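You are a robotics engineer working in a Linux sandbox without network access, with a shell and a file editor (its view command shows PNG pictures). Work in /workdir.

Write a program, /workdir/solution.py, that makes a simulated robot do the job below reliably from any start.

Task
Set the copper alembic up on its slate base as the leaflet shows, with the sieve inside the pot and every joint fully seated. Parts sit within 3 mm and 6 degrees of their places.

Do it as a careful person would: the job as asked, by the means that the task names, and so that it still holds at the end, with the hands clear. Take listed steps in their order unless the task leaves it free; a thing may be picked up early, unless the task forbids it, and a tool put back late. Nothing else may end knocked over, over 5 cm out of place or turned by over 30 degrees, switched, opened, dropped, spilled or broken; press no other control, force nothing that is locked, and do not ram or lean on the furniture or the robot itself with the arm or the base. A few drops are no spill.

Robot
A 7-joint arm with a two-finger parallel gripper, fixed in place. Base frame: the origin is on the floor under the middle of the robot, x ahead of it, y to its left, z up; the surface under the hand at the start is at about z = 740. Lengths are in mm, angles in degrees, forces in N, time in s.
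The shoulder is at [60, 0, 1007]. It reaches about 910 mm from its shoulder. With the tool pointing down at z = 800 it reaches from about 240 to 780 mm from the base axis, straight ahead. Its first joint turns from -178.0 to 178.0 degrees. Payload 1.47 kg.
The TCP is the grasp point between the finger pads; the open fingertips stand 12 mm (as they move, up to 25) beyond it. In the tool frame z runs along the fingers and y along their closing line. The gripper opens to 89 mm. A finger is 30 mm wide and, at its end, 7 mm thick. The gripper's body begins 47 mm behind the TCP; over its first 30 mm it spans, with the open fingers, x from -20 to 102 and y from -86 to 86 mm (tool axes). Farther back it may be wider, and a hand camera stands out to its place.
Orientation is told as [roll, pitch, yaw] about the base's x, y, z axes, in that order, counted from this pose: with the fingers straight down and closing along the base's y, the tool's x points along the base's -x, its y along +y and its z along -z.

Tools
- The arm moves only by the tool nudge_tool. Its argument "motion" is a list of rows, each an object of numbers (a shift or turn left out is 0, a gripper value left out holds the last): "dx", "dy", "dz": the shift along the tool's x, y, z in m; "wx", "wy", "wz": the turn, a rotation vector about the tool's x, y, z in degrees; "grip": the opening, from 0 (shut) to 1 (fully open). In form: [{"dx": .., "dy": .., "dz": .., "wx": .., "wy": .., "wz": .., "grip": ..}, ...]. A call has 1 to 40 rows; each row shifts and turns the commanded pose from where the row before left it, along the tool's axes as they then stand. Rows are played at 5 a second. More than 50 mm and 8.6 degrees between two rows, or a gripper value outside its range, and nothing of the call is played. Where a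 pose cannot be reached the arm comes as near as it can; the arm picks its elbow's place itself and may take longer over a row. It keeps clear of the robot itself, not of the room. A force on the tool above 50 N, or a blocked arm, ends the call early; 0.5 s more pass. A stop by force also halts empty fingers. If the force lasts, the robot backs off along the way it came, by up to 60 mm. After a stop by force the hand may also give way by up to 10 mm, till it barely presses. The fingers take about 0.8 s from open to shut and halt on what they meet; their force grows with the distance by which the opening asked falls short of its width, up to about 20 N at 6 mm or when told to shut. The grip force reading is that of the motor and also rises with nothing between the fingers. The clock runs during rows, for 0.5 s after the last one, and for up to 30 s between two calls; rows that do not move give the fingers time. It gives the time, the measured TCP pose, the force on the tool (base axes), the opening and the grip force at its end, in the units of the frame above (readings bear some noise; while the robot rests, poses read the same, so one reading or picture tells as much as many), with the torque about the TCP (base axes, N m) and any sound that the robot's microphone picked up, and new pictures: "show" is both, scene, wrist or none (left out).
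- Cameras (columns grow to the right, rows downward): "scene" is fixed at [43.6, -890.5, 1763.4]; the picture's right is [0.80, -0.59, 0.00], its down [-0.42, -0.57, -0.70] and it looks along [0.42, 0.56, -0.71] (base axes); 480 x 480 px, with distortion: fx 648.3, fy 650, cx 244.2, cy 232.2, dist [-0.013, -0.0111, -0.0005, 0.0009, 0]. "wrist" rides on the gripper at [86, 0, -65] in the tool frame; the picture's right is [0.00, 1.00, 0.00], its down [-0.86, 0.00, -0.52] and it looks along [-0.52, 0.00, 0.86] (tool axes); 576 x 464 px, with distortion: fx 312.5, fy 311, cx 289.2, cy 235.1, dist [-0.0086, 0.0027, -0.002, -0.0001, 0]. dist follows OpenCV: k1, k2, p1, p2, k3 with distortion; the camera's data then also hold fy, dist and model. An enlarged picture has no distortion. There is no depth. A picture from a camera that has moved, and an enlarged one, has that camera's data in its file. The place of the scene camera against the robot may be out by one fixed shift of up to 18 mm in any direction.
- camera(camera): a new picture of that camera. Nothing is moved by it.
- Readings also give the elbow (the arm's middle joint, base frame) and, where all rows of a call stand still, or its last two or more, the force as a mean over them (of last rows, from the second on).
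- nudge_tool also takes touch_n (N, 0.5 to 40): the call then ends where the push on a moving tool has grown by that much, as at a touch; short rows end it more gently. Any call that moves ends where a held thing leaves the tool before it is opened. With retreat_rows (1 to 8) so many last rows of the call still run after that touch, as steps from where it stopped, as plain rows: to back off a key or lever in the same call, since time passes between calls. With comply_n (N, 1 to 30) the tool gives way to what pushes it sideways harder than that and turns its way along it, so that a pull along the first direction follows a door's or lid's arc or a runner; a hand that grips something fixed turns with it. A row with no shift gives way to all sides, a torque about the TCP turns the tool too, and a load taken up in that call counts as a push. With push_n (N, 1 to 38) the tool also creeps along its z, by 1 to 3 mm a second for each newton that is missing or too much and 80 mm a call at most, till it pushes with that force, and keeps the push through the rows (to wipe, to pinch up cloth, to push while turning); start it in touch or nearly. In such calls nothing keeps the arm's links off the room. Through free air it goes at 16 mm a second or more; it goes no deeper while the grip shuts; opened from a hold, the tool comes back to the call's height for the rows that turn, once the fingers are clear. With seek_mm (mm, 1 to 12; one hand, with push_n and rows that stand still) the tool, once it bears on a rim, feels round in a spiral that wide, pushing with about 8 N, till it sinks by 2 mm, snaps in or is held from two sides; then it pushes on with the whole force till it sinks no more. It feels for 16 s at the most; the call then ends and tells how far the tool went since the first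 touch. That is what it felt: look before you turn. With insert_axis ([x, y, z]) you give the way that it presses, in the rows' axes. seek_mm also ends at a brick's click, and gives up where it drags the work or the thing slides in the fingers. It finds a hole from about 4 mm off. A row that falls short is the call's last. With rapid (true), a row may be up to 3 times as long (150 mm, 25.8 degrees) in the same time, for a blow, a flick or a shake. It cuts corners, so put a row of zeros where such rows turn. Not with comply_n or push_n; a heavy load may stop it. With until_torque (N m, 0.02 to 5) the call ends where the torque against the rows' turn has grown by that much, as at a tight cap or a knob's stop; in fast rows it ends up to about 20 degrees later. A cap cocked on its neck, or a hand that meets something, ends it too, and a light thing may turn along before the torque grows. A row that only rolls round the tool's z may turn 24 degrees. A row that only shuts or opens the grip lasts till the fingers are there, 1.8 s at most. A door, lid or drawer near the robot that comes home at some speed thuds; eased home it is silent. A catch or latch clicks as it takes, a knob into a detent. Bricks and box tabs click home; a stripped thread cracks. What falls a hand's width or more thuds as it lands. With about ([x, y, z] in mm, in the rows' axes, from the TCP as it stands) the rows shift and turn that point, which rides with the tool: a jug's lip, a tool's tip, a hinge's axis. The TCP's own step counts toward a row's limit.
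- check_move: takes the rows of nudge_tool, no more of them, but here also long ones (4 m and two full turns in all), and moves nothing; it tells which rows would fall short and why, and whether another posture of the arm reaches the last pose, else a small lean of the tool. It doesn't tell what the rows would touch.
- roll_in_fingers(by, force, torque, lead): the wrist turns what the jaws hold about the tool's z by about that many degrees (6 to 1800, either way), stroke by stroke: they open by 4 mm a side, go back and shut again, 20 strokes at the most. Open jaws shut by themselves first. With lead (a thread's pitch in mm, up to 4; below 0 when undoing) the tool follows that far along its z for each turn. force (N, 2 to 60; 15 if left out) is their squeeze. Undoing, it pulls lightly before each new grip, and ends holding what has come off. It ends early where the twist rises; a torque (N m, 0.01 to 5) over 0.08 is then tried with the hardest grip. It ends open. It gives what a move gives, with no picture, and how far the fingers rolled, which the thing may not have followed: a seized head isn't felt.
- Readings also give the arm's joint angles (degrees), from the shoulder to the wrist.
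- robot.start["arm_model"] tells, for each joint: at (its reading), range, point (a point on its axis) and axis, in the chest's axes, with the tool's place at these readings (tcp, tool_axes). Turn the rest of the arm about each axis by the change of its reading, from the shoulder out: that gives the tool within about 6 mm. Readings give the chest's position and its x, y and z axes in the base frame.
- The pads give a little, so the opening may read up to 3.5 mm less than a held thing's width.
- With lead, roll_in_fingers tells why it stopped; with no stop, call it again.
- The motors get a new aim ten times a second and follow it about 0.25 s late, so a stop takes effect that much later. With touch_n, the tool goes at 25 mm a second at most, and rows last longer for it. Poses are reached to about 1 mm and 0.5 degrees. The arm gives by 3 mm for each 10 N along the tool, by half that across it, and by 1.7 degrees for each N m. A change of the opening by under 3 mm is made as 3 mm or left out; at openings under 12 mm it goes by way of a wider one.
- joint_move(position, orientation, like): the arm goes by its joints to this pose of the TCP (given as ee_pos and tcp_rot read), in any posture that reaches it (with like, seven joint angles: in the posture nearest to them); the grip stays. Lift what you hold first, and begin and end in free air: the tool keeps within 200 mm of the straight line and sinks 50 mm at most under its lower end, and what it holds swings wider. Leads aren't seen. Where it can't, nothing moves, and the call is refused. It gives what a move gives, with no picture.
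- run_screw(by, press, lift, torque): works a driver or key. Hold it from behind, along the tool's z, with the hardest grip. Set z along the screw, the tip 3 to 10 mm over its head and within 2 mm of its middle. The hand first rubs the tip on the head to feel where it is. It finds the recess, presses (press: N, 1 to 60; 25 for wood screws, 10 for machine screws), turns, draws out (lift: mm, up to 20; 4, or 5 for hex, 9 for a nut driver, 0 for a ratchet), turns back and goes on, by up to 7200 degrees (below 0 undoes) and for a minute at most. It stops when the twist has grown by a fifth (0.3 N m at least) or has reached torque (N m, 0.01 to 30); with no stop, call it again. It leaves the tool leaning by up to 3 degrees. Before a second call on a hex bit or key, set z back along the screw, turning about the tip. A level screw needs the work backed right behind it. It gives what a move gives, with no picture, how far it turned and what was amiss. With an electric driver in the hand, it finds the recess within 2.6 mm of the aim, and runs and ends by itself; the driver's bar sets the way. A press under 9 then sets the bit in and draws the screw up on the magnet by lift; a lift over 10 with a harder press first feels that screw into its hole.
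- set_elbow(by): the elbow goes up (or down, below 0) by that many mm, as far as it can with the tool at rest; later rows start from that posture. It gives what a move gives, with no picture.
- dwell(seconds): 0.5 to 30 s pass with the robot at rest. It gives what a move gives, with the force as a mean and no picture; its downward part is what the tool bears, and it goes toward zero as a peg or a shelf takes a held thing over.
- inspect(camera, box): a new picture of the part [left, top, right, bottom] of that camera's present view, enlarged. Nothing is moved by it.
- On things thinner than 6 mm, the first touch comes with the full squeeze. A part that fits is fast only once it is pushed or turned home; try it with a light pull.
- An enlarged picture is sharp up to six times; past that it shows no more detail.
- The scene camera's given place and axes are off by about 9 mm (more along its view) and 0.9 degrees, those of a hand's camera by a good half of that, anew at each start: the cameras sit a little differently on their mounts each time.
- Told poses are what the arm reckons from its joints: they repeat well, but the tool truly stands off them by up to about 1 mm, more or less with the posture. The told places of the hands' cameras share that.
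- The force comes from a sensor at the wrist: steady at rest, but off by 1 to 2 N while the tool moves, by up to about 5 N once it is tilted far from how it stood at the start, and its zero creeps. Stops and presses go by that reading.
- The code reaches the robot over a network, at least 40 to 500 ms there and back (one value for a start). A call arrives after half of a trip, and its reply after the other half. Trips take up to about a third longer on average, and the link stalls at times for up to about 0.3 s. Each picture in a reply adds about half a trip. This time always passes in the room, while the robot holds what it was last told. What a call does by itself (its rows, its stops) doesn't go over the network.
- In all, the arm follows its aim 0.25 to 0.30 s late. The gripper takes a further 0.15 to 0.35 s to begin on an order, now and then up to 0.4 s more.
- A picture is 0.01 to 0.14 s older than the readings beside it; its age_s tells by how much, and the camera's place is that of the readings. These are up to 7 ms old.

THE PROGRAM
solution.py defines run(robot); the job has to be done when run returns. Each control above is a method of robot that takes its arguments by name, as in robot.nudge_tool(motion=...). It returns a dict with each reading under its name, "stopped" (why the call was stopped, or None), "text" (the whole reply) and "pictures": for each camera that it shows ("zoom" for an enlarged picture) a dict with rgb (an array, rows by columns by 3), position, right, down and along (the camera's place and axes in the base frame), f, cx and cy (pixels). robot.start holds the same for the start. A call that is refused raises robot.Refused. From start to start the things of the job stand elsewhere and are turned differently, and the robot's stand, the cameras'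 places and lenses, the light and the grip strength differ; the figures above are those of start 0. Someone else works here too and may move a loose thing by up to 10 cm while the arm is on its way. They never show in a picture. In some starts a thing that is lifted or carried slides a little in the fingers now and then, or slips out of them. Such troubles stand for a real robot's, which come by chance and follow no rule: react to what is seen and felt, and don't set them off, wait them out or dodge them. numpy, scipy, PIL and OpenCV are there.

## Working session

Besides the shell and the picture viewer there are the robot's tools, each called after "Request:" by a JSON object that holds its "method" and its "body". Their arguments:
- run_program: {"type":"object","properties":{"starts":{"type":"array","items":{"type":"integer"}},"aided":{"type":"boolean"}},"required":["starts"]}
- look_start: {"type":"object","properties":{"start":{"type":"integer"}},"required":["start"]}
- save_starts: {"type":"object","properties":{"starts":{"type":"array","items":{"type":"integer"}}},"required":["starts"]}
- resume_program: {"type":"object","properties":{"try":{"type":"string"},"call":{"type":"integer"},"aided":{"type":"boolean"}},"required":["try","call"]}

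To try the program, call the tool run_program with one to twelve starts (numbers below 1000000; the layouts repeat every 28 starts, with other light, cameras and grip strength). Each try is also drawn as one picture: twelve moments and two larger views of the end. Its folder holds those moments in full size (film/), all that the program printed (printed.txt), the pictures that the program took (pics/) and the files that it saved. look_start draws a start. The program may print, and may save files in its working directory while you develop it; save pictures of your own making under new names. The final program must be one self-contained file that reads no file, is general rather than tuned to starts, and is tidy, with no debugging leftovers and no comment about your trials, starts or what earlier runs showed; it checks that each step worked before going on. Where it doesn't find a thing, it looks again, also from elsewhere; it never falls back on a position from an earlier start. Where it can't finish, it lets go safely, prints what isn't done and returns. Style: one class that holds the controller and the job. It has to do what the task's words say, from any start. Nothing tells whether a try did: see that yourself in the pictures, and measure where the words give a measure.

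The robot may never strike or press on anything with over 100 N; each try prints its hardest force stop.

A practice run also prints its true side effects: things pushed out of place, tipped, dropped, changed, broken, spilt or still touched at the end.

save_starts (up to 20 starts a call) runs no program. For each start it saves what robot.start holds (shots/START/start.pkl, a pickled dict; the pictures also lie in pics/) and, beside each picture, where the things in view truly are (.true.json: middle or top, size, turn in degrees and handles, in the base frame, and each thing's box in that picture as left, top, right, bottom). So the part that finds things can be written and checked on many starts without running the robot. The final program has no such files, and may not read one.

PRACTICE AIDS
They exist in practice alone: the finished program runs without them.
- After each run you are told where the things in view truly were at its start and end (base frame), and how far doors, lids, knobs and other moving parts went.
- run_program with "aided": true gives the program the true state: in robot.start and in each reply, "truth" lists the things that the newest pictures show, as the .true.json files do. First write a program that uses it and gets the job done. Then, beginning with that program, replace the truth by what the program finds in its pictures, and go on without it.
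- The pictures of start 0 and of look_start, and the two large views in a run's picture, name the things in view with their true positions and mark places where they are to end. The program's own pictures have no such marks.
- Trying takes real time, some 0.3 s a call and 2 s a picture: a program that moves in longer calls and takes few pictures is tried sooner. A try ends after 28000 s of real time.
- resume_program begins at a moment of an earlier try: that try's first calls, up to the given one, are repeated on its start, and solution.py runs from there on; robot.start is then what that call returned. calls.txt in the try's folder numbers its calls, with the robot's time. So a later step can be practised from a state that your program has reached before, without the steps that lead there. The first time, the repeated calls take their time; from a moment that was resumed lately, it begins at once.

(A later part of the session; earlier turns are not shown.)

```bash
cd /workdir && sed -n 420,900p core.py
```

```text
    fingers = [(-15, 15, *sorted((side * a, side * b)), c, d) for a, b, c, d in links for side in (1, -1)]
    return fingers + [(-24, 24, -56, 56, -80, -47), (-38, 38, -56, 56, -150, -80), (68, 104, -18, 18, -90, -47),
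                      (30, 80, -8, 8, -130, -75), (-64, -30, -20, 20, -125, -75)]


@functools.cache
def fingertips(width):
    """The corners of the fingers' ends, shut on that width and opened from it."""
    return np.vstack([lattice(box, 1e3) for box in hand_boxes(width + GAPE)[:2] + hand_boxes(width)[:2]])


# ---------------------------------------------------------------- pictures

def camera_frame(picture):
    pose = frame(picture["position"])
    axes = np.array([picture["right"], picture["down"], picture["along"]]).T
    pose[:3, :3] = Rotation.from_matrix(axes).as_matrix()
    return pose


def lens_of(picture):
    return Record(focal=picture["f"], centre=np.array([picture["cx"], picture["cy"]]),
                  size=np.array(picture["rgb"].shape[1::-1]))


def pixels(view, local):
    return view.centre + view.focal * local[..., :2] / np.maximum(local[..., 2:], 1.0)


def read_at(image, where):
    """The image's values at these pixels, zero outside."""
    column, row = np.round(np.moveaxis(where, -1, 0)).astype(int)
    inside = (column >= 0) & (row >= 0) & (column < image.shape[1]) & (row < image.shape[0])
    return image[row * inside, column * inside] * inside


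def colour_steps(view, where, normals, offsets, directions):
    """How much the colour changes in the directions, at these offsets along each normal."""
    def sample(shift):
        spots = where[:, None] + normals[:, None] * offsets[:, None] + shift * directions[:, None]
        return cv2.remap(view.image, spots.astype(np.float32), None, cv2.INTER_LINEAR,
                         borderMode=cv2.BORDER_REPLICATE)
    return norm(sample(0.75) - sample(-0.75), axis=2)


def commonest_colour(views):
    return np.median(np.vstack([view.image[view.clear > 0][::20] for view in views]), axis=0)


def edge_match(view, where, normals, tolerance):
    """For each spot, how well a sharp edge runs just through it and just across its normal (0 to 1)."""
    offsets = np.linspace(-3, 3, 19) * tolerance
    across = colour_steps(view, where, normals, offsets, normals)
    along = colour_steps(view, where, normals, offsets[6:13], normals[:, ::-1] * (1, -1))
    near = across[:, 6:13]
    aligned = (near ** 2 / (near ** 2 + 12 * along ** 2 + 0.06 ** 2)).max(1)
    return aligned * (near.max(1) / (across.max(1) + 1e-6)) ** 5


def ramp(value, low, high):
    return np.clip((value - low) / (high - low), 0, 1)


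def colour_maps(view, table_colour):
    """How much (0 to 255) each pixel looks like each material, judged against the colour of the table."""
    tint = view.image - table_colour
    light, warm, yellow = tint.mean(2), tint[..., 0] - tint[..., 1], tint[..., 1] - tint[..., 2]
    grey = ramp(np.hypot(warm, yellow), 0.25, 0.12)
    table = grey * ramp(light, -0.5, -0.35) * ramp(light, 0.28, 0.18)
    specks = cv2.morphologyEx(light, cv2.MORPH_BLACKHAT, np.ones((7, 7), np.uint8))
    edge = ramp(norm(cv2.morphologyEx(view.image, cv2.MORPH_GRADIENT, np.ones((3, 3), np.uint8)), axis=2), 0.08, 0.3)
    maps = {"copper": ramp(warm, 0.12, 0.28) * ramp(warm - 0.6 * yellow, -0.05, 0.08),
            "brass": ramp(yellow, 0.15, 0.35) * ramp(0.6 * yellow - warm, -0.05, 0.08),
            "wood": ramp(yellow, 0.1, 0.2) * ramp(warm, 0.04, 0.12), "amber": ramp(yellow - warm, 0.03, 0.15),
            "red": ramp(warm - yellow, 0.15, 0.35), "blue": ramp(-yellow, 0.06, 0.2),
            "dark": grey * ramp(light, -0.25, -0.5), "white": grey * ramp(light, 0.1, 0.3),
            "pale": grey * ramp(light, -0.6, -0.35), "table": table, "other": 1 - table,
            "dotted": grey * ramp(cv2.blur(specks, (7, 7)), 0.01, 0.05),
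            "edge": edge, "smooth": 1 - edge, "anything": 1}
    return {material: np.uint8(255 * shown * view.clear) for material, shown in maps.items()}


# ---------------------------------------------------------------- the job

class AlembicBuilder:
    """Moves the arm, finds the parts and puts the still together."""

    def __init__(self, robot):
        self.robot = robot
        self.held = self.held_width = self.in_hand = self.seen_in_hand = None
        start = robot.start
        self.note(start)
        self.aim = self.tool
        arm, chest = start["arm_model"], frame(start["chest position"])
        chest[:3, :3] = np.array(start["chest axes"]).T
        self.pivots = mapped(chest, arm["point"])
        self.axles = unit(np.array(arm["axis"]) @ chest[:3, :3].T)
        self.zero_angles, self.zero_tool = np.array(arm["at"]), self.tool
        self.limits = np.array(arm["range"]) + [12, -12]
        self.limits[3] = 28, 165
        self.lens = lens_of(start["pictures"]["wrist"])
        self.mount = inv(self.tool) @ camera_frame(start["pictures"]["wrist"])
        self.skew = np.eye(4)
        self.table = TABLE_HEIGHT
        self.table_colour = None
        self.places, self.last_seen = {}, {}
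        self.surveys = 0
        self.clutter = np.zeros((1, 3))
        self.done = []
        self.unrest, self.gape = 0.0, GAPE
        self.random = np.random.default_rng(0)

    # ------------------------------------------------------------ arm model

    def forward(self, angles):
        """Tool poses, joint points and joint axes for rows of joint angles."""
        link = np.tile(np.eye(4), (len(angles), 1, 1))
        points, axes = [], []
        for pivot, axle, change in zip(self.pivots, self.axles, (angles - self.zero_angles).T):
            points.append(link[:, :3, :3] @ pivot + link[:, :3, 3])
            axes.append(link[:, :3, :3] @ axle)
            joint = np.tile(np.eye(4), (len(angles), 1, 1))
            joint[:, :3, :3] = Rotation.from_rotvec(np.outer(change, axle), degrees=True).as_matrix()
            joint[:, :3, 3] = pivot - joint[:, :3, :3] @ pivot
            link = link @ joint
        return link @ self.zero_tool, np.stack(points, 1), np.stack(axes, 1)

    def postures(self, goals, near=None):
        """Joint angles for tool poses, elbow up or near the given ones, and which poses they reach."""
        goals = np.array(goals)
        if near is None:
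            angles = np.tile([0.0, 20, 0, 100, 0, 50, 0], (len(goals), 1))
            angles[:, 0] = bearing(goals[:, :3, 3] - 150 * goals[:, :3, 2] - self.pivots[0])
            angles[:, 6] = (angles[:, 0] - bearing(goals[:, :3, 1]) + 90) % 360 - 180
        else:
            angles = np.broadcast_to(near, (len(goals), 7))
        low, high = self.limits.T
        for step in range(32):
            angles = np.clip(angles, low, high)
            tool, points, axes = self.forward(angles)
            miss = np.c_[(goals - tool)[:, :3, 3] / 5, turn_of(goals @ inv(tool))]
            jacobian = np.concatenate([np.radians(np.cross(axes, tool[:, None, :3, 3] - points)) / 5, axes], 2)
            pull = -0.4 * angles * [0, 0, 1, 0, 0.3, 0, 0] * (near is None and step < 22)
            free = np.ones_like(angles)
            for _ in range(2):
                part = jacobian * free[..., None]
                rest = miss - np.einsum("nj,njk->nk", pull, part)
                push = np.linalg.solve(part.transpose(0, 2, 1) @ part + 1e-3 * np.eye(6), rest[..., None])
                change = pull * free + (part @ push)[..., 0]
                free = free * ~(((angles <= low) & (change < 0)) | ((angles >= high) & (change > 0)))
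            angles = angles + change / np.maximum(1, np.abs(change).max(1, keepdims=True) / 25)
        apart = norm(points[:, 5, :2] - self.pivots[0, :2], axis=1)
        aside = np.abs(angles[:, 1] * np.sin(np.radians(angles[:, 2])))
        elbow_up = (points[:, 3, 2] > self.pivots[0, 2] + 40) & (aside < 47)
        return angles, (norm(miss, axis=1) < 0.15) & (apart > 190) & elbow_up

    def obstacles(self, but=(), below=(), spot=UP):
        """Points on all things but the named ones; the bearers `below` don't count close to the spot."""
        clouds = {name: skin_of(name, pose) for name, pose in self.places.items() if name not in but}
        return np.vstack([cloud[norm(cloud - spot, axis=1) > 60] if name in below else cloud
                          for name, cloud in clouds.items()] + [self.clutter])

    def clearances(self, angles, opening, cloud, laden=False):
        """For each posture, the room round the hand, the arm and, if laden, the part in the hand."""
        boxes = hand_boxes(opening)
        corners = np.vstack([lattice(box, 1e3) for box in boxes[2:]])
        gains = np.r_[2.5, 2.5, 1.5, 1.5, np.ones(len(boxes) - 4)]
        room, tree = [], laden and cKDTree(cloud)
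        for tool, point, axis in zip(*self.forward(angles)):
            local = mapped(inv(tool), cloud)
            local = local[norm(local, axis=1) < 260]
            gaps = [box_distance(local, box).min(initial=200) * gain for box, gain in zip(boxes, gains)]
            gaps.append(2 * (mapped(tool, corners)[:, 2].min() - self.table))
            if laden:
                load = skin_of(self.held, tool @ self.in_hand)
                gaps += [tree.query(load, distance_upper_bound=80)[0].min(), load[:, 2].min() - self.table]
            flange, wrist = mapped(tool, [(0, 0, -150), (0, 0, -250)])
            bulge = point[5] - 70 * axis[5]
            for a, b, radius in ((flange, wrist, 42), (wrist, point[5], 45), (point[5] + 20 * axis[5], bulge, 45),
                                 (bulge, (point[5] + point[3]) / 2 - 40 * axis[5], 48), (point[5], point[3], 55)):
                share = np.clip((cloud - a) @ (b - a) / ((b - a) @ (b - a)), 0, 1)
                apart = norm(cloud - a - share[:, None] * (b - a), axis=1).min()
                gaps.append(min(apart, a[2] - self.table, b[2] - self.table) - radius)
            room.append(min(gaps))
        return np.array(room)

    def choose(self, options, opening, cloud, laden=False, wanted=30):
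        """The best of the options (cost, tool poses, tag) by its cost, reach and room, or None.

        After failed tries the costs are shaken, so that the same way isn't chosen again and again.
        """
        if not options:
            return None
        cost = np.array([option[0] for option in options]) + self.unrest * self.random.random(len(options))
        stages, able = [], True
        for poses in zip(*(option[1] for option in options)):
            angles, reached = self.postures(poses, stages[-1] if stages else None)
            stages.append(angles)
            able = able & reached
        stages = np.stack(stages, 1)
        cost += (np.abs(stages[:, 0] - self.angles) @ [0, 0, 0, 0, 0, 0, 0.02]
                 + (np.abs(stages) @ [0, 0, 0.1, 0, 0.04, 0, 0]).max(1)
                 + (np.maximum(np.abs(stages[..., 6]) - 135, 0) * 0.2
                    + np.maximum(45 - stages[..., 3], 0) * 0.6
                    + np.maximum(15 - np.abs(stages[..., 5]), 0) * 0.4).max(1))
        best = None
        for index in np.argsort(cost):
            if able[index] and (best is None or cost[index] < best.cost):
                room = self.clearances(stages[index], opening, cloud, laden).min()
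                total = cost[index] + 0.08 * max(wanted - room, 0) ** 2
                if room > 2 and (best is None or total < best.cost):
                    best = Record(cost=total, poses=options[index][1], tag=options[index][2],
                                  angles=stages[index], room=room)
        return best

    # ------------------------------------------------------------ moving

    def note(self, reply):
        self.tool = frame(reply["ee_pos"]) @ frame(
            turn=Rotation.from_euler("xyz", reply["tcp_rot"], degrees=True).as_rotvec(degrees=True)) @ TOOL_DOWN
        self.angles, self.force = np.array(reply["joint angles"]), np.array(reply["force"])
        self.opening, self.stopped = reply["grip_width"], reply["stopped"]
        if self.held and self.opening < 2.5:
            self.last_seen[self.held], self.held = self.tool[:3, 3], None

    def play(self, poses, lag=5.0, **options):
        """Takes the tool through the poses, a row each. False if that ended early."""
        for first in range(0, len(poses), 40):
            rows = []
            for pose in poses[first:first + 40]:
                step = inv(self.aim) @ pose
                rows.append(dict(zip(("dx", "dy", "dz", "wx", "wy", "wz"),
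                                     np.r_[step[:3, 3] / 1000, turn_of(step)].tolist())))
                self.aim = pose
            self.note(self.robot.nudge_tool(motion=rows, **options))
            miss = inv(self.aim) @ self.tool
            if self.stopped or norm(miss[:3, 3]) > lag or norm(turn_of(miss)) > 0.4 * lag:
                self.aim = self.tool
                self.feel_load()
                return False
        return True

    def feel_load(self):
        """Gives fingers that are closing further the time to show whether they still hold their part."""
        if self.held and (self.opening < self.held_width - 3.5 or "left the tool" in (self.stopped or "")):
            stopped = self.stopped
            self.note(self.robot.dwell(seconds=1.5))
            self.stopped = stopped

    def slide(self, goal, pace=15.0, **options):
        """A straight move at that many mm a row."""
        step = inv(self.aim) @ goal
        count = int(max(norm(step[:3, 3]) / pace, norm(turn_of(step)) / 4) + 1)
        shares = np.arange(1, count + 1) / count
        if "touch_n" not in options:
            shares = np.r_[shares[0] / 3, shares[:-1], 1 - 0.3 / count, 1, 1]
        return self.play([self.aim @ frame(step[:3, 3] * s, turn_of(step) * s) for s in shares], **options)

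    def settle(self, goal):
        """Corrects the aim until the tool reads the goal."""
        for _ in range(3):
            miss = inv(self.tool) @ goal
            if norm(miss[:3, 3]) < 0.7 and norm(turn_of(miss)) < 0.4:
                return
            self.play([self.aim @ frame(0.7 * miss[:3, 3], 0.7 * turn_of(miss))] * 2)
            self.aim = goal

    def grip(self, opening):
        self.note(self.robot.nudge_tool(motion=[{"grip": float(np.clip(opening / FULL_OPENING, 0, 1))}]))
        self.note(self.robot.dwell(seconds=0.5))

    def route(self, target):
        """Postures from here to the target: straight if there is room, else over the things."""
        cloud, laden = self.obstacles(), self.held is not None
        ends = np.array([self.angles, target])
        needed = min(30, 0.8 * self.clearances(ends, self.opening, cloud, laden).min())
        best = (-np.inf, ends)
        for rise in (0, 50, 100, 150, 200, 260, 320):
            corners = [ends[0]]
            tools = self.forward(ends)[0]
            level = tools[:, 2, 3].min() + rise
            for tool, angles in zip(tools, ends):
                if tool[2, 3] < level - 1:
                    inward = unit((self.pivots[0] - tool[:3, 3]) * [1, 1, 0])
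                    lifted = [raised(frame(inward * pull) @ tool, level - tool[2, 3])
                              for pull in (0, 30, 60, 100, 150, -50)]
                    found, reached = self.postures(lifted, angles)
                    corners += list(found[reached][:1])
            corners = np.array(corners + [ends[1]])
            path = np.vstack([np.linspace(a, b, int(np.abs(b - a)[:6].max() / 2.5 + abs(b - a)[6] / 15) + 2)
                              for a, b in zip(corners, corners[1:])])
            room = self.clearances(path, self.opening, cloud, laden).min()
            if room > best[0]:
                best = room, corners
            if room >= needed:
                break
        return best

    def travel(self, goal, target):
        """Brings the tool to the goal and the arm into the target posture, clear of everything."""
        room, corners = self.route(target)
        if room < 1:
            return False
        for a, b in zip(corners, corners[1:]):
            probe = self.forward(np.linspace(a, b, 21))[0]
            steps = inv(probe[:-1]) @ probe[1:]
            count = int(max(norm(steps[:, :3, 3], axis=1).max() / 1.4, norm(turn_of(steps), axis=1).max() / 0.26)) + 3
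            shares = np.r_[0, np.cumsum(np.minimum(np.minimum(np.arange(count), np.arange(count)[::-1]) + 1, 3))]
            shares = shares[1:] / shares[-1]
            poses = self.forward(a + shares[:, None] * (b - a))[0]
            if not self.play(poses, lag=12) and (self.stopped or not self.swing(poses[-1], b)):
                return False
        if np.abs(self.angles - target).max() > 15 and not self.swing(goal, target):
            if self.stopped or self.clearances([self.angles], self.opening, self.obstacles())[0] < min(room, 10):
                return False
        return self.slide(goal)

    def swing(self, goal, target):
        """Goes to the goal by the joints."""
        orientation = Rotation.from_matrix((goal @ TOOL_DOWN)[:3, :3]).as_euler("xyz", degrees=True)
        try:
            self.note(self.robot.joint_move(position=goal[:3, 3].tolist(), orientation=orientation.tolist(),
                                            like=target.tolist()))
        except self.robot.Refused:
            return False
        self.aim = self.tool if self.stopped else goal
        return not self.stopped

    # ------------------------------------------------------------ seeing

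    def view_from(self, tool, lens):
        """What a camera with this lens would have in sight: where the fingers and their load hide things."""
        view = Record(told=tool @ self.mount, focal=lens.focal, centre=lens.centre,
                      clear=np.pad(np.ones(lens.size[::-1] - 8, np.float32), 4),
                      load=self.held and (self.held, tool @ self.in_hand))
        for box in hand_boxes(self.opening)[:6]:
            corners = pixels(view, mapped(inv(self.mount @ self.skew), lattice(box, 1e3)))
            cv2.fillConvexPoly(view.clear, cv2.convexHull(corners.astype(np.int32)), 0)
        return view

    def snap(self, points=None, margin=8.0):
        """A picture by the hand camera, enlarged round the points if some are given."""
        low, high = np.zeros(2), self.lens.size
        if points is not None:
            local = mapped(inv(self.tool @ self.mount @ self.skew), points)
            spots = pixels(self.lens, local)
            half = np.ptp(spots, axis=0) / 2 + margin * self.lens.focal / local[:, 2].mean()
            half = self.lens.size / 2 * np.clip((2 * half / self.lens.size).max(), 0.2, 1)
            middle = np.clip((spots.min(0) + spots.max(0)) / 2, half, self.lens.size - half)
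            low, high = middle - half, middle + half
        box = [int(round(value)) for value in (*low, *high)]
        picture = self.robot.inspect(camera="wrist", box=box)["pictures"]["zoom"]
        view = self.view_from(self.tool, lens_of(picture))
        view.told = camera_frame(picture)
        view.image = cv2.GaussianBlur(np.log(picture["rgb"].astype(np.float32) + 25), (0, 0), 1.0)
        return view

    def go_to_best(self, options, wanted=30):
        """Takes the tool to the best of the (cost, pose) options."""
        plan = self.choose([(cost, [pose], None) for cost, pose in options], self.opening, self.obstacles(),
                           self.held is not None, wanted)
        return plan is not None and self.travel(plan.poses[0], plan.angles[0])

    def aimed(self, point, distance, turn):
        """The tool pose, turned so from pointing down, that has the point in front of the camera."""
        sight = mapped(self.mount @ self.skew, (0, -0.1 * distance, distance))
        return frame(point) @ turn @ TOOL_DOWN @ frame(-sight)

    def look_down(self, point, distance):
        """A whole picture of the point from as nearly straight above as the arm allows."""
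        options = [(0.5 * abs(pitch - 26) + 0.2 * more, self.aimed(point, distance + more, spin(yaw) @ tilt(pitch)))
                   for yaw, pitch, more in itertools.product(range(0, 360, 20), (-15, 0, 13, 26, 40, 55), (0, 90))]
        return [self.snap()] if self.go_to_best(options, wanted=45) else []

    def look_from_sides(self, points):
        """Two pictures enlarged round the points, from opposite sides."""
        middle, views = (points.min(0) + points.max(0)) / 2, []
        for side in (90, 270):
            options = [(0.3 * abs(more) + 0.4 * pitch + 0.1 * distance,
                        self.aimed(middle, distance, spin(bearing(middle) + side + more) @ tilt(pitch)))
                       for more, pitch, distance in itertools.product(range(-75, 76, 25), (-5, 10, 26), (260, 360))]
            if self.go_to_best(options, wanted=45):
                views.append(self.snap(points, 12))
        return views

    def look_closely(self, name, spot, tool):
        """Takes the tool, turned as given, to where the camera looks down on a spot of a thing unhindered."""
        back = unit(-(tool @ self.mount)[:3, 2] * (1, 1, 0))
        camera = (tool @ self.mount @ self.skew)[:3, 3]
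        sights = []
        for behind, aside, above in itertools.product((-10, 25, 60, 120), (0, -30, 30, -65, 65), (130, 170, 220)):
            shift = behind * back + aside * np.cross(UP, back) + above * UP
            pose = frame(spot + shift - camera) @ tool
            shown = self.edges_in(name, self.places[name], self.view_from(pose, self.lens))[0]
            sights.append(((norm(shown - spot, axis=1) < 45).sum(), 0.2 * np.hypot(behind, aside) + 0.1 * above, pose))
        most = max(count for count, _, _ in sights) + 1
        return self.go_to_best([(cost - 60 * count / most, pose) for count, cost, pose in sights if count > 0.4 * most])

    def edges_in(self, name, pose, view):
        """The edges of a thing that show in a view: places, pixels, normals and the image's pull on them."""
        camera = view.told @ self.skew
        points, tangents = outline(MODELS[name], mapped(inv(pose), camera[:3, 3]))
        points, tangents = mapped(pose, points), tangents @ pose[:3, :3].T
        keep = read_at(view.clear, pixels(view, mapped(inv(camera), points))) > 0
        for other, place in [*self.places.items(), *([view.load] if view.load else [])]:
            if other not in (name, "leaflet") and norm(place[:3, 3] - pose[:3, 3]) < 200:
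                back = inv(place)
                keep[keep] = ~hidden(MODELS[other], mapped(back, points[keep]), mapped(back, camera[:3, 3]))
        points, tangents = points[keep], tangents[keep]
        local = mapped(inv(camera), points)
        where = pixels(view, local)
        along = unit(pixels(view, mapped(inv(camera), points + 0.1 * tangents)) - where)
        normals = np.c_[along[:, 1], -along[:, 0]]
        slope = np.c_[normals, -(normals * local[:, :2]).sum(1) / local[:, 2]] * view.focal / local[:, 2:]
        return points, where, normals, slope @ camera[:3, :3].T

    def fit(self, name, pose, views, slack, about=None, reach=4.0, mount_slack=(0,) * 6):
        """Moves a pose till the thing's edges lie on the pictures' edges; gives it and how well they do.

        slack tells how far the pose may be out, as shifts and turns in the frame `about`; mount_slack
        tells the same of the camera's mount, which is then corrected too.
        """
        about = frame(pose[:3, 3]) if about is None else about
        spread = np.r_[slack, mount_slack].astype(float)
        free, total = spread > 0, np.zeros(12)
        offsets = np.linspace(-2, 2, 41)
        for level in (1, 0.5, 0.25, 0.12, 0, 0):
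            rows, strength = [], []
            for view in views:
                points, where, normals, slope = self.edges_in(name, pose, view)
                if len(points) < 10:
                    continue
                width = max(level * reach * norm(slope, axis=1).mean(), 2.0)
                blocks = []
                for sign, hinge in ((1, about), (-1, view.told @ self.skew)):
                    pull = sign * slope @ hinge[:3, :3] / width
                    blocks += [pull, np.radians(np.cross(mapped(inv(hinge), points), pull))]
                rows.append(np.hstack(blocks)[:, free])
                fine = int(width / 8) + 1
                power = colour_steps(view, where, normals, np.linspace(-2, 2, 40 * fine + 1) * width, normals) ** 2
                strength.append(ndimage.maximum_filter1d(power / (power + 0.15 ** 2), fine, axis=1)[:, ::fine])
            if not rows:
                return pose, 0.0
            rows, strength = np.vstack(rows), np.vstack(strength)
            prior, drift = np.diag(spread[free] ** -2.0), total[free]
            scatter = np.linalg.cholesky(inv(rows.T @ rows / len(rows) * 2 * free.sum() + prior))
            guesses = self.random.normal(size=(1500 if level else 1, free.sum())) @ scatter.T
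            guesses[0] = 0
            some = np.arange(0, len(rows), len(rows) // 1200 + 1)
            cells = np.clip(guesses @ rows[some].T * 10 + 20.5, 0, 40).astype(int)
            merit = ndimage.gaussian_filter1d(strength, 1.0, axis=1)[some, cells].mean(1)
            change = guesses[np.argmax(merit - 0.004 * (((guesses + drift) / spread[free]) ** 2).sum(1))]
            for _ in range(12):
                off = (offsets - (rows @ change)[:, None]) / (0.25 if level else 0.5)
                share = strength ** 2 * np.exp(-0.5 * off ** 2)
                mass = share.sum(1) + 1e-9
                weighted = rows.T * (mass / (mass + 1.0)) * 0.5
                change = np.linalg.solve(weighted @ rows + prior, weighted @ (share @ offsets / mass) - prior @ drift)
            step = np.zeros(12)
            step[free] = change
            total += step
            move = about @ frame(step[:3], step[3:6]) @ inv(about)
            pose, about, self.skew = move @ pose, move @ about, self.skew @ frame(step[6:9], step[9:])
        return pose, self.support(name, pose, views)

    def support(self, name, pose, views):
        """The share of a thing's edges that the views bear out; it is low if they do so in one direction only."""
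        matches, slopes = [np.zeros(10)], [circle(0.6, 0)]
        for view in views:
            _, where, normals, slope = self.edges_in(name, pose, view)
            if len(where):
                matches.append(edge_match(view, where, normals, max(0.55, 0.3 * norm(slope, axis=1).mean())))
                slopes.append(unit(slope))
        matches, weights = np.concatenate(matches), (np.vstack(slopes) @ circle(1, 0, 24).T) ** 2
        return min(matches.mean(), 1.5 * (matches @ weights / weights.sum(0)).min())

    # ------------------------------------------------------------ finding

    def floor(self, points):
        """The height of the table under the points, or of what stands flat on it there."""
        heights = np.full(points.shape[:-1], self.table)
```

```bash
cd /workdir && sed -n 900,1260p core.py
```

```text
        heights = np.full(points.shape[:-1], self.table)
        for name, height in (("slate", 14), ("rest", 30)):
            if name in self.places:
                local = mapped(inv(self.places[name]), points)
                heights[box_distance(local[..., :2], MODELS[name].bounds[:4]) < 0] += height
        return heights

    def ground(self, origin, area):
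        """A grid of points on the floor of the area (x0, x1, y0, y1)."""
        grid = np.meshgrid(np.arange(*area[:2], CELL), np.arange(*area[2:], CELL), 0)
        points = mapped(origin, np.concatenate(grid, -1))
        points[..., 2] = self.floor(points)
        return points

    def colour_layers(self, views, ground):
        """Gives layer(level): for each material, how well (0 to 255) the views agree on it so many cells up."""
        maps = [colour_maps(view, self.table_colour) for view in views]

        @functools.cache
        def layer(level):
            sums = collections.defaultdict(lambda: np.zeros(ground.shape[:2], np.float32))
            for view, shown in zip(views, maps):
                where = pixels(view, mapped(inv(view.told @ self.skew), ground + UP * CELL * level))
                where = cv2.convertMaps(np.float32(where), None, cv2.CV_16SC2)
                for material, image in shown.items():
                    sums[material] += cv2.remap(image, *where, cv2.INTER_LINEAR)
            return {material: np.uint8(255 * total / (sums["anything"] + 128)) for material, total in sums.items()}
        return layer

    def resting(self, name, layer, ground, origin):
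        """The poses on the ground at which a thing's colours show, each with its score."""
        model, peaks = MODELS[name], []
        for pose in (spin(yaw) @ pose for pose in attitudes(name) for yaw in headings(name, pose)):
            score, colours = 1.0, model.colours if lean(pose) < 20 else getattr(model, "fallen", model.colours)
            for material, points in colours:
                cells = np.round(mapped(pose, points) / CELL).astype(int)
                shifted = [np.roll(layer(z)[material], (-y, -x), (0, 1)) for x, y, z in cells]
                score *= np.mean(shifted, axis=0, dtype=np.float32) / 255
            score = cv2.GaussianBlur(score ** (1 / len(colours)), (0, 0), 0.6)
            for y, x in np.argwhere((score > 0.3) & (score == cv2.dilate(score, np.ones((9, 9))))):
                peaks.append((score[y, x] * likelihood(name, pose), ground[y, x], pose))
        peaks.sort(key=lambda peak: -peak[0])
        return [(score, frame(spot - origin[:3, 3]) @ origin @ pose) for score, spot, pose in peaks[:3000]]

    def tumbled(self, name, layer, ground, origin):
        """The poses of any attitude at which a part's colours show: random ones, bettered step by step."""
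        model = PARTS[name]
        corner = frame((ground[0, 0] - origin[:3, 3]) * (1, 1, 0)) @ origin
        floor = ground[..., 2] - corner[2, 3]
        space = ground[:, :, None] + UP * CELL * np.arange(40)[:, None]
        volumes = [np.stack([layer(level)[material] for level in range(40)], -1) for material, _ in model.colours]
        filled = np.argwhere(volumes[0] > 150)
        known = cKDTree(self.obstacles(but=["slate", "rest"])).query(space[tuple(filled.T)])[0] < 14
        volumes[0][tuple(filled[known].T)] = 0
        seeds = mapped(inv(corner), space[tuple(filled[~known].T)])
        if not len(seeds):
            return []

        def scores(turns, places):
            total = 0
            for volume, (_, points) in zip(volumes, model.colours):
                spots = (points - model.middle) @ turns.as_matrix().transpose(0, 2, 1) + places[:, None]
                x, y = (np.clip(np.round(spots[..., k] / CELL), 0, floor.shape[1 - k] - 1).astype(int) for k in (0, 1))
                level = np.round((spots[..., 2] - floor[y, x]) / CELL).astype(int)
                total += (volume[y, x, level % 40] * (level % 40 == level)).sum(1)
            return total / 255 / sum(len(points) for _, points in model.colours)

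        turns = Rotation.random(60000, self.random)
        places = self.random.choice(seeds, 60000) - turns.apply(
            self.random.choice(model.colours[0][1], 60000) - model.middle)
        keep = np.argsort(-scores(turns, places))[:500]
        for stride in np.geomspace(10, 1, 16):
            parents = np.repeat(keep, 30)
            steps = self.random.normal(0, stride, (len(parents), 6)) * self.random.random((len(parents), 1))
            steps[::30] = 0
            turns = turns[parents] * Rotation.from_rotvec(steps[:, 3:] * (4, 1.5, 1.5), degrees=True)
            places = places[parents] + steps[:, :3]
            merit = scores(turns, places)
            keep = merit.reshape(-1, 30).argmax(1) + np.arange(0, len(parents), 30)
        return [(merit[k], corner @ frame(places[k], turns[k].as_rotvec(degrees=True)) @ frame(-model.middle))
                for k in keep[np.argsort(-merit[keep])] if merit[k] > 0.4]

    def candidates(self, name, layer, ground, origin):
        """The poses at which a thing may be, each with a score; those to be tried first come first."""
        found = (self.tumbled if name == "neck" else self.resting)(name, layer, ground, origin)
        if name in IN_REST and "rest" in self.places and not (name == "neck" and name in self.last_seen):
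            found.insert(0, (0.6, self.places["rest"] @ IN_REST[name]))
        if name in self.last_seen and set(bearers(name)) <= {"slate", *self.done}:
            found.insert(0, (0.6, self.home(name).poses[0]))
        return found

    def near_seat(self, name, pose):
        return name in PARTS and norm(mapped(self.places["slate"], PARTS[name].seat) - pose[:3, 3]) < 15

    def taken(self, name, pose):
        """Whether something known stands where this pose puts the thing."""
        if name == "rest" or self.near_seat(name, pose):
            return False
        model = MODELS[name]
        for other, place in self.places.items():
            middle, known = middle_of(name, inv(place) @ pose), MODELS[other]
            if other == "leaflet":
                if box_distance(middle, known.bounds) < 0:
                    return True
            elif other not in ("slate", "rest"):
                near = 0.4 * (np.ptp(model.skin, axis=0).min() + np.ptp(known.skin, axis=0).min())
                if norm(middle - known.middle) < near or norm(known.skin - middle, axis=1).min() < 6:
                    return True
        return False

    def showing(self, name, pose, views):
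        """The views that have a good part of a thing in sight."""
        points = skin_of(name, pose)
        return [view for view in views if read_at(view.clear, pixels(
            view, mapped(inv(view.told @ self.skew), points))).mean() > (0.15 if name == "leaflet" else 0.6)]

    def verify(self, name, pose, views):
        """Fits a rough pose to the views; gives the fitted pose and its support."""
        roll = 60 if name == "coil" else 4 * (name in ANGULAR)
        slack = (4, 4, 4, 6, 6, roll) if 0.1 < lean(pose) < 179.9 else (4, 4, 8 * (name == "slate"), 0, 0, roll)
        views, about = self.showing(name, pose, views), pose @ frame(MODELS[name].middle)
        starts = [pose @ spin(turn) for turn in ((0, 90, 180, 270) if name == "coil" else (0,))]
        return max((self.fit(name, start, views, slack, about, 7) for start in starts), key=lambda found: found[1])

    def examine(self, name, pose, views):
        """Fits a pose to enlarged views, letting the part be tilted or propped up if that fits clearly better."""
        pose, support = self.verify(name, pose, views)
        for slack in (4, 10):
            roll = slack * (name in ("coil", "neck"))
            other, gain = self.fit(name, pose, views, (3, 3, slack / 2, slack, slack, roll),
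                                   pose @ frame(MODELS[name].middle), slack)
            if gain > support + 0.08 and self.sunk(name, other) < 3:
                pose, support = other, gain
        return raised(pose, self.sunk(name, pose)), support

    def sunk(self, name, pose):
        """How far a pose puts a thing into the table."""
        return max(self.table - skin_of(name, pose)[:, 2].min(), 0)

    def propped(self, name, spot, views):
        """The pose of any attitude near the spot that enlarged views bear out best, and its support."""
        middle, found = frame(PARTS[name].middle), []
        for slant in range(0, 181, 30):
            for yaw in np.linspace(0, 360, int(11 * np.sin(np.radians(slant))) + 1, endpoint=False):
                about = frame(spot) @ spin(yaw) @ tilt(slant)
                found.append(self.fit(name, about @ inv(middle), views, (5, 5, 5, 12, 12, 0), about, 10))
        found.sort(key=lambda fitted: -fitted[1])
        return max((self.examine(name, pose, views) for pose, _ in found[:5]), key=lambda fitted: fitted[1])

    def try_out(self, name, queue, trials, views):
        """Fits the next candidates of a queue for as long as one of them might beat the thing's best trial."""
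        own = [trial for trial in trials if trial.name == name]
        while (queue and sum(trial.queue is queue for trial in own) < 8
               and all(trial.merit < 0.62 * queue[0][0] for trial in own)):
            colour, rough = queue.pop(0)
            if not any(alike(name, rough, trial.rough) for trial in own) and not self.taken(name, rough):
                pose, support = self.verify(name, rough, views)
                doubtful = name in self.last_seen or colour * support < 0.24 and name not in LARGE
                own.append(Record(name=name, queue=queue, rough=rough, pose=pose, colour=colour,
                                  merit=colour * support, doubtful=doubtful))
                trials.append(own[-1])

    def settle_doubt(self, best, trials, candidates):
        """Takes a close look at the spot of a trial and judges everything that might lie there by it."""
        spot = middle_of(best.name, best.pose)
        near = [trial for trial in trials if norm(middle_of(trial.name, trial.pose) - spot) < 30]
        for colour, rough in candidates:
            if len(near) < 12 and norm(middle_of(best.name, rough) - spot) < 20 and not any(
                    trial.name == best.name and alike(best.name, rough, trial.rough) for trial in near):
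                near.append(Record(name=best.name, queue=None, rough=rough, pose=rough, colour=colour))
                trials.append(near[-1])
        views = self.look_from_sides(skin_of(best.name, best.pose))
        for trial in near:
            trial.pose, support = self.examine(trial.name, trial.pose, views)
            trial.merit, trial.doubtful = trial.colour ** 0.5 * support * (support > SEEN), False
        if best.name in self.last_seen and best.name != "neck" and max(trial.merit for trial in near) < 0.33:
            pose, support = self.propped(best.name, spot, views)
            if support > 0.56:
                best.pose, best.merit = pose, best.colour ** 0.5 * support

    def search(self, names, views, origin, area=WORK_AREA):
        """Looks for the things in the views and notes where they are, the surest first."""
        ground = self.ground(origin, area)
        layer = self.colour_layers(views, ground)
        candidates = {name: self.candidates(name, layer, ground, origin) for name in names}
        waiting = {name: [[(colour, pose) for colour, pose in found if (lean(pose) < 20) == upright]
                          for upright in (True, False)] for name, found in candidates.items()}
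        trials = []
        while waiting:
            trials = [trial for trial in trials if trial.name in waiting and not self.taken(trial.name, trial.pose)]
            for name, queues in waiting.items():
                for queue in queues:
                    self.try_out(name, queue, trials, views)
            best = max(trials, key=lambda trial: trial.merit, default=None)
            if best is None or best.merit < 0.1:
                return
            if best.doubtful:
                self.settle_doubt(best, trials, candidates[best.name])
            else:
                self.places[best.name] = best.pose
                del waiting[best.name]

    def find_clutter(self, views):
        """Notes whatever else stands up from the table."""
        ground = self.ground(self.places["slate"], (WORK_AREA[0], 340, -170, 300))
        layer = self.colour_layers(views, ground)
        known = np.vstack([skin_of(name, pose) for name, pose in self.places.items()])
        unknown = cKDTree(known[:, :2]).query(ground[..., :2])[0] > 16
        cloud = [np.zeros((1, 3))]
        for level in range(7, 40, 4):
            filled = np.uint8((layer(level)["table"] < 25) & (layer(level)["other"] > 165) & unknown)
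            unknown = cv2.dilate(cv2.erode(filled, np.ones((3, 3))), np.ones((5, 5))) > 0
            cloud.append(ground[::2, ::2][unknown[::2, ::2]] + UP * CELL * (level + 2))
        self.clutter = np.vstack(cloud)

    def find_slate(self):
        """Turns the elbow up and looks over the table from high above until the slate shows."""
        goal = frame((400, 100, self.tool[2, 3] + 80)) @ spin(195) @ TOOL_DOWN
        self.swing(goal, self.postures([goal])[0][0])
        for azimuth in (15, -25, 55, -5, 35, -50, 80):
            spot = mapped(spin(azimuth), (560, 0, self.table))
            views = self.look_down(spot, 450)
            if views:
                self.table_colour = commonest_colour(views)
                self.search(["slate"], views, frame(spot), (-330, 330, -420, 420))
                if "slate" in self.places and self.calibrate():
                    return True
                self.places.pop("slate", None)
        return False

    def calibrate(self):
        """Measures the slate and the camera's mount together, from pictures taken all round."""
        slate, self.skew = self.places["slate"], np.eye(4)
        away = bearing(slate[:3, 3])
        views = []
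        for yaw, pitch, roll, distance in ((180, 26, 0, 300), (180, 0, 0, 230), (240, 10, 25, 260), (290, 0, 0, 240),
                                           (180, 50, 0, 260), (120, 10, -25, 260), (70, 0, 0, 240)):
            turns = [(abs(more), spin(away + yaw + more) @ tilt(pitch, roll)) for more in (0, -20, 20, -40, 40)]
            if self.go_to_best([(cost, self.aimed(slate[:3, 3] + 14 * UP, distance, turn)) for cost, turn in turns]):
                views.append(self.snap(skin_of("slate", slate), 25))
        views += self.look_over([(-190, 0), (190, 0)], 370)
        sightings = [(view, *self.fit("slate", slate, [view], (12, 12, 10, 0, 0, 2), reach=20)) for view in views]
        good = [(view, pose) for view, pose, support in sightings if support > SEEN]
        if len(good) < 4:
            return False
        terms = np.vstack([np.c_[np.eye(3), -view.told[:3, :3]] for view, _ in good])
        answer = np.linalg.lstsq(terms, np.ravel([pose[:3, 3] for _, pose in good]), rcond=None)[0]
        slate, self.skew = good[0][1], frame(answer[3:])
        slate[:3, 3] = answer[:3]
        level = abs(slate[2, 3] - TABLE_HEIGHT) < 5
        if level:
            slate[2, 3] = TABLE_HEIGHT
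        for reach in (6, 3, 1.5):
            slate, support = self.fit("slate", slate, views, (3, 3, 0 if level else 3, 0, 0, 1), reach=reach,
                                      mount_slack=(3, 3, 3, 0.7, 0.7, 0.7))
        self.places["slate"], self.table = slate, slate[2, 3]
        return support > SEEN

    def look_over(self, spots, distance):
        """Whole pictures from above these spots of the slate's frame, each survey shifting them a little."""
        shift = np.array([[0, 0], [-60, 25], [45, -30]])[self.surveys % 3]
        spots = mapped(self.places["slate"], np.c_[spots + shift, np.zeros(len(spots))])
        return [view for spot in spots for view in self.look_down(spot, distance)]

    def missing(self, models):
        return [name for name in models if name not in self.places and name != self.held]

    def survey(self):
        """Looks over the whole work area, first from high up, and finds whatever is missing."""
        views = self.look_over([(-400, 0), (-170, 70), (60, 70), (280, 0)], 430)
        self.table_colour = commonest_colour(views)
        self.search(self.missing(["rest", "leaflet"]), views, self.places["slate"])
        views += self.look_over([(x, -110) for x in (310, 130, -50, -230, -410)], 310)
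        if "leaflet" in self.places:
            views += self.look_over([(x, 110) for x in (-410, -230, -50, 130, 310)], 310)
        self.review(views)
        self.search(self.missing(MODELS), views, self.places["slate"])
        self.find_clutter(views)
        self.surveys += 1

    def review(self, views):
        """Forgets the loose parts that the views don't show where they were, and names them."""
        gone = []
        for name in [name for name in PARTS if name in self.places and name not in self.done]:
            shown = self.showing(name, self.places[name], views)
            if shown and self.fit(name, self.places[name], shown, (2, 2, 0, 0, 0, 0))[1] < 0.22:
                self.forget(name)
                gone.append(name)
        return gone

    def sharpen(self, name, spot=None, slack=3.0):
        """Measures where a thing stands from a picture enlarged round it, or round a spot of it."""
        pose = self.places[name]
        points = skin_of(name, pose)
        if name in FIXTURES:
            points = points[norm(points - spot, axis=1) < 45]
        view = self.snap(points, 6 + slack)
        turn = slack if name == "neck" or 20 < lean(pose) < 160 else 0
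        about = frame(middle_of(name, pose))
        seen, support = self.fit(name, pose, [view], (slack, slack, 0, 0, 0, turn), about, 1.5 * slack)
        if support < (0.22 if norm((seen - pose)[:3, 3]) < 2.5 else SEEN):
            return False
        self.places[name] = seen
        return True

    def is_home(self, name):
        """Whether two close looks show a part upright on its seat."""
        seat = self.places[name]
        pose, support = self.examine(name, seat, self.look_from_sides(skin_of(name, seat)))
        return support > 0.25 and norm(middle_of(name, pose) - middle_of(name, seat)) < 4 and lean(pose) < 6

    def check_towers(self):
        """Sees that each tower's top is in place; where it isn't, counts it as undone and looks at the next."""
        for side in (HEAT, COOL):
            for name in [name for name in reversed(self.done) if PARTS[name].seat[0] in (side, 0)]:
                if self.is_home(name):
                    break
                self.done.remove(name)
                self.forget(name)

    def forget(self, name):
        self.last_seen[name] = middle_of(name, self.places.pop(name))

    def look_again(self):
        """Looks for the parts that aren't where they were: round about, then everywhere."""
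        for name in self.missing(self.last_seen):
            if name not in self.places:
                x, y, _ = mapped(inv(self.places["slate"]), self.last_seen[name])
                views = self.look_over(np.array([(70, -50), (70, 40), (-70, 40), (-70, -50)]) + (x, y), 310)
                self.review(views)
                self.search(self.missing(PARTS), views, self.places["slate"], (x - 240, x + 240, y - 240, y + 240))
        if self.missing(PARTS):
            self.survey()

    # ------------------------------------------------------------ planning

    def home(self, name):
        """The poses in which a part is home: on its bearers as seen, with the joints' play used to stay plumb."""
        part = PARTS[name]
        pose = self.places["slate"] @ frame(part.seat)
        mouths = [mapped(self.places[below], mouth(below, name)) for below in part.on if below in self.done]
        if len(mouths) == 2:
            pose[:3, :3] = spin(bearing(mouths[1] - mouths[0]))[:3, :3]
        if mouths:
            offset = np.mean(mouths, axis=0)[:2] - pose[:2, 3]
            pose[:2, 3] += offset - unit(offset) * min(0.6 * norm(offset), PLAY)
        poses = [pose] if name == "neck" else [pose @ spin(yaw) for yaw in range(0, 360, 15)]
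        return Record(poses=poses, on=part.on, below=bearers(name), depth=part.depth, joint=part.joint,
                      grips=part.grips[:1])

    def clear_spot(self, name):
        """A spot on the table with room round it, within easy reach."""
        front = -40 if name == "neck" else -120
        spots = mapped(self.places["slate"], lattice((-360, 240, front, front + 100, 0, 0), 20))
        room = cKDTree(self.obstacles(but=[name])[:, :2]).query(spots[:, :2])[0]
        return spots[np.argmax(np.minimum(room, 130) - 0.2 * np.abs(norm(spots[:, :2], axis=1) - 500))]

    def berths(self, name):
        """The ways in which a part can wait where it is easy to take, the best first; the last is as it lies."""
        part = PARTS[name]
        rolls, compass = [spin(yaw) for yaw in range(0, 360, 15)], [spin(yaw) for yaw in range(0, 360, 90)]
```

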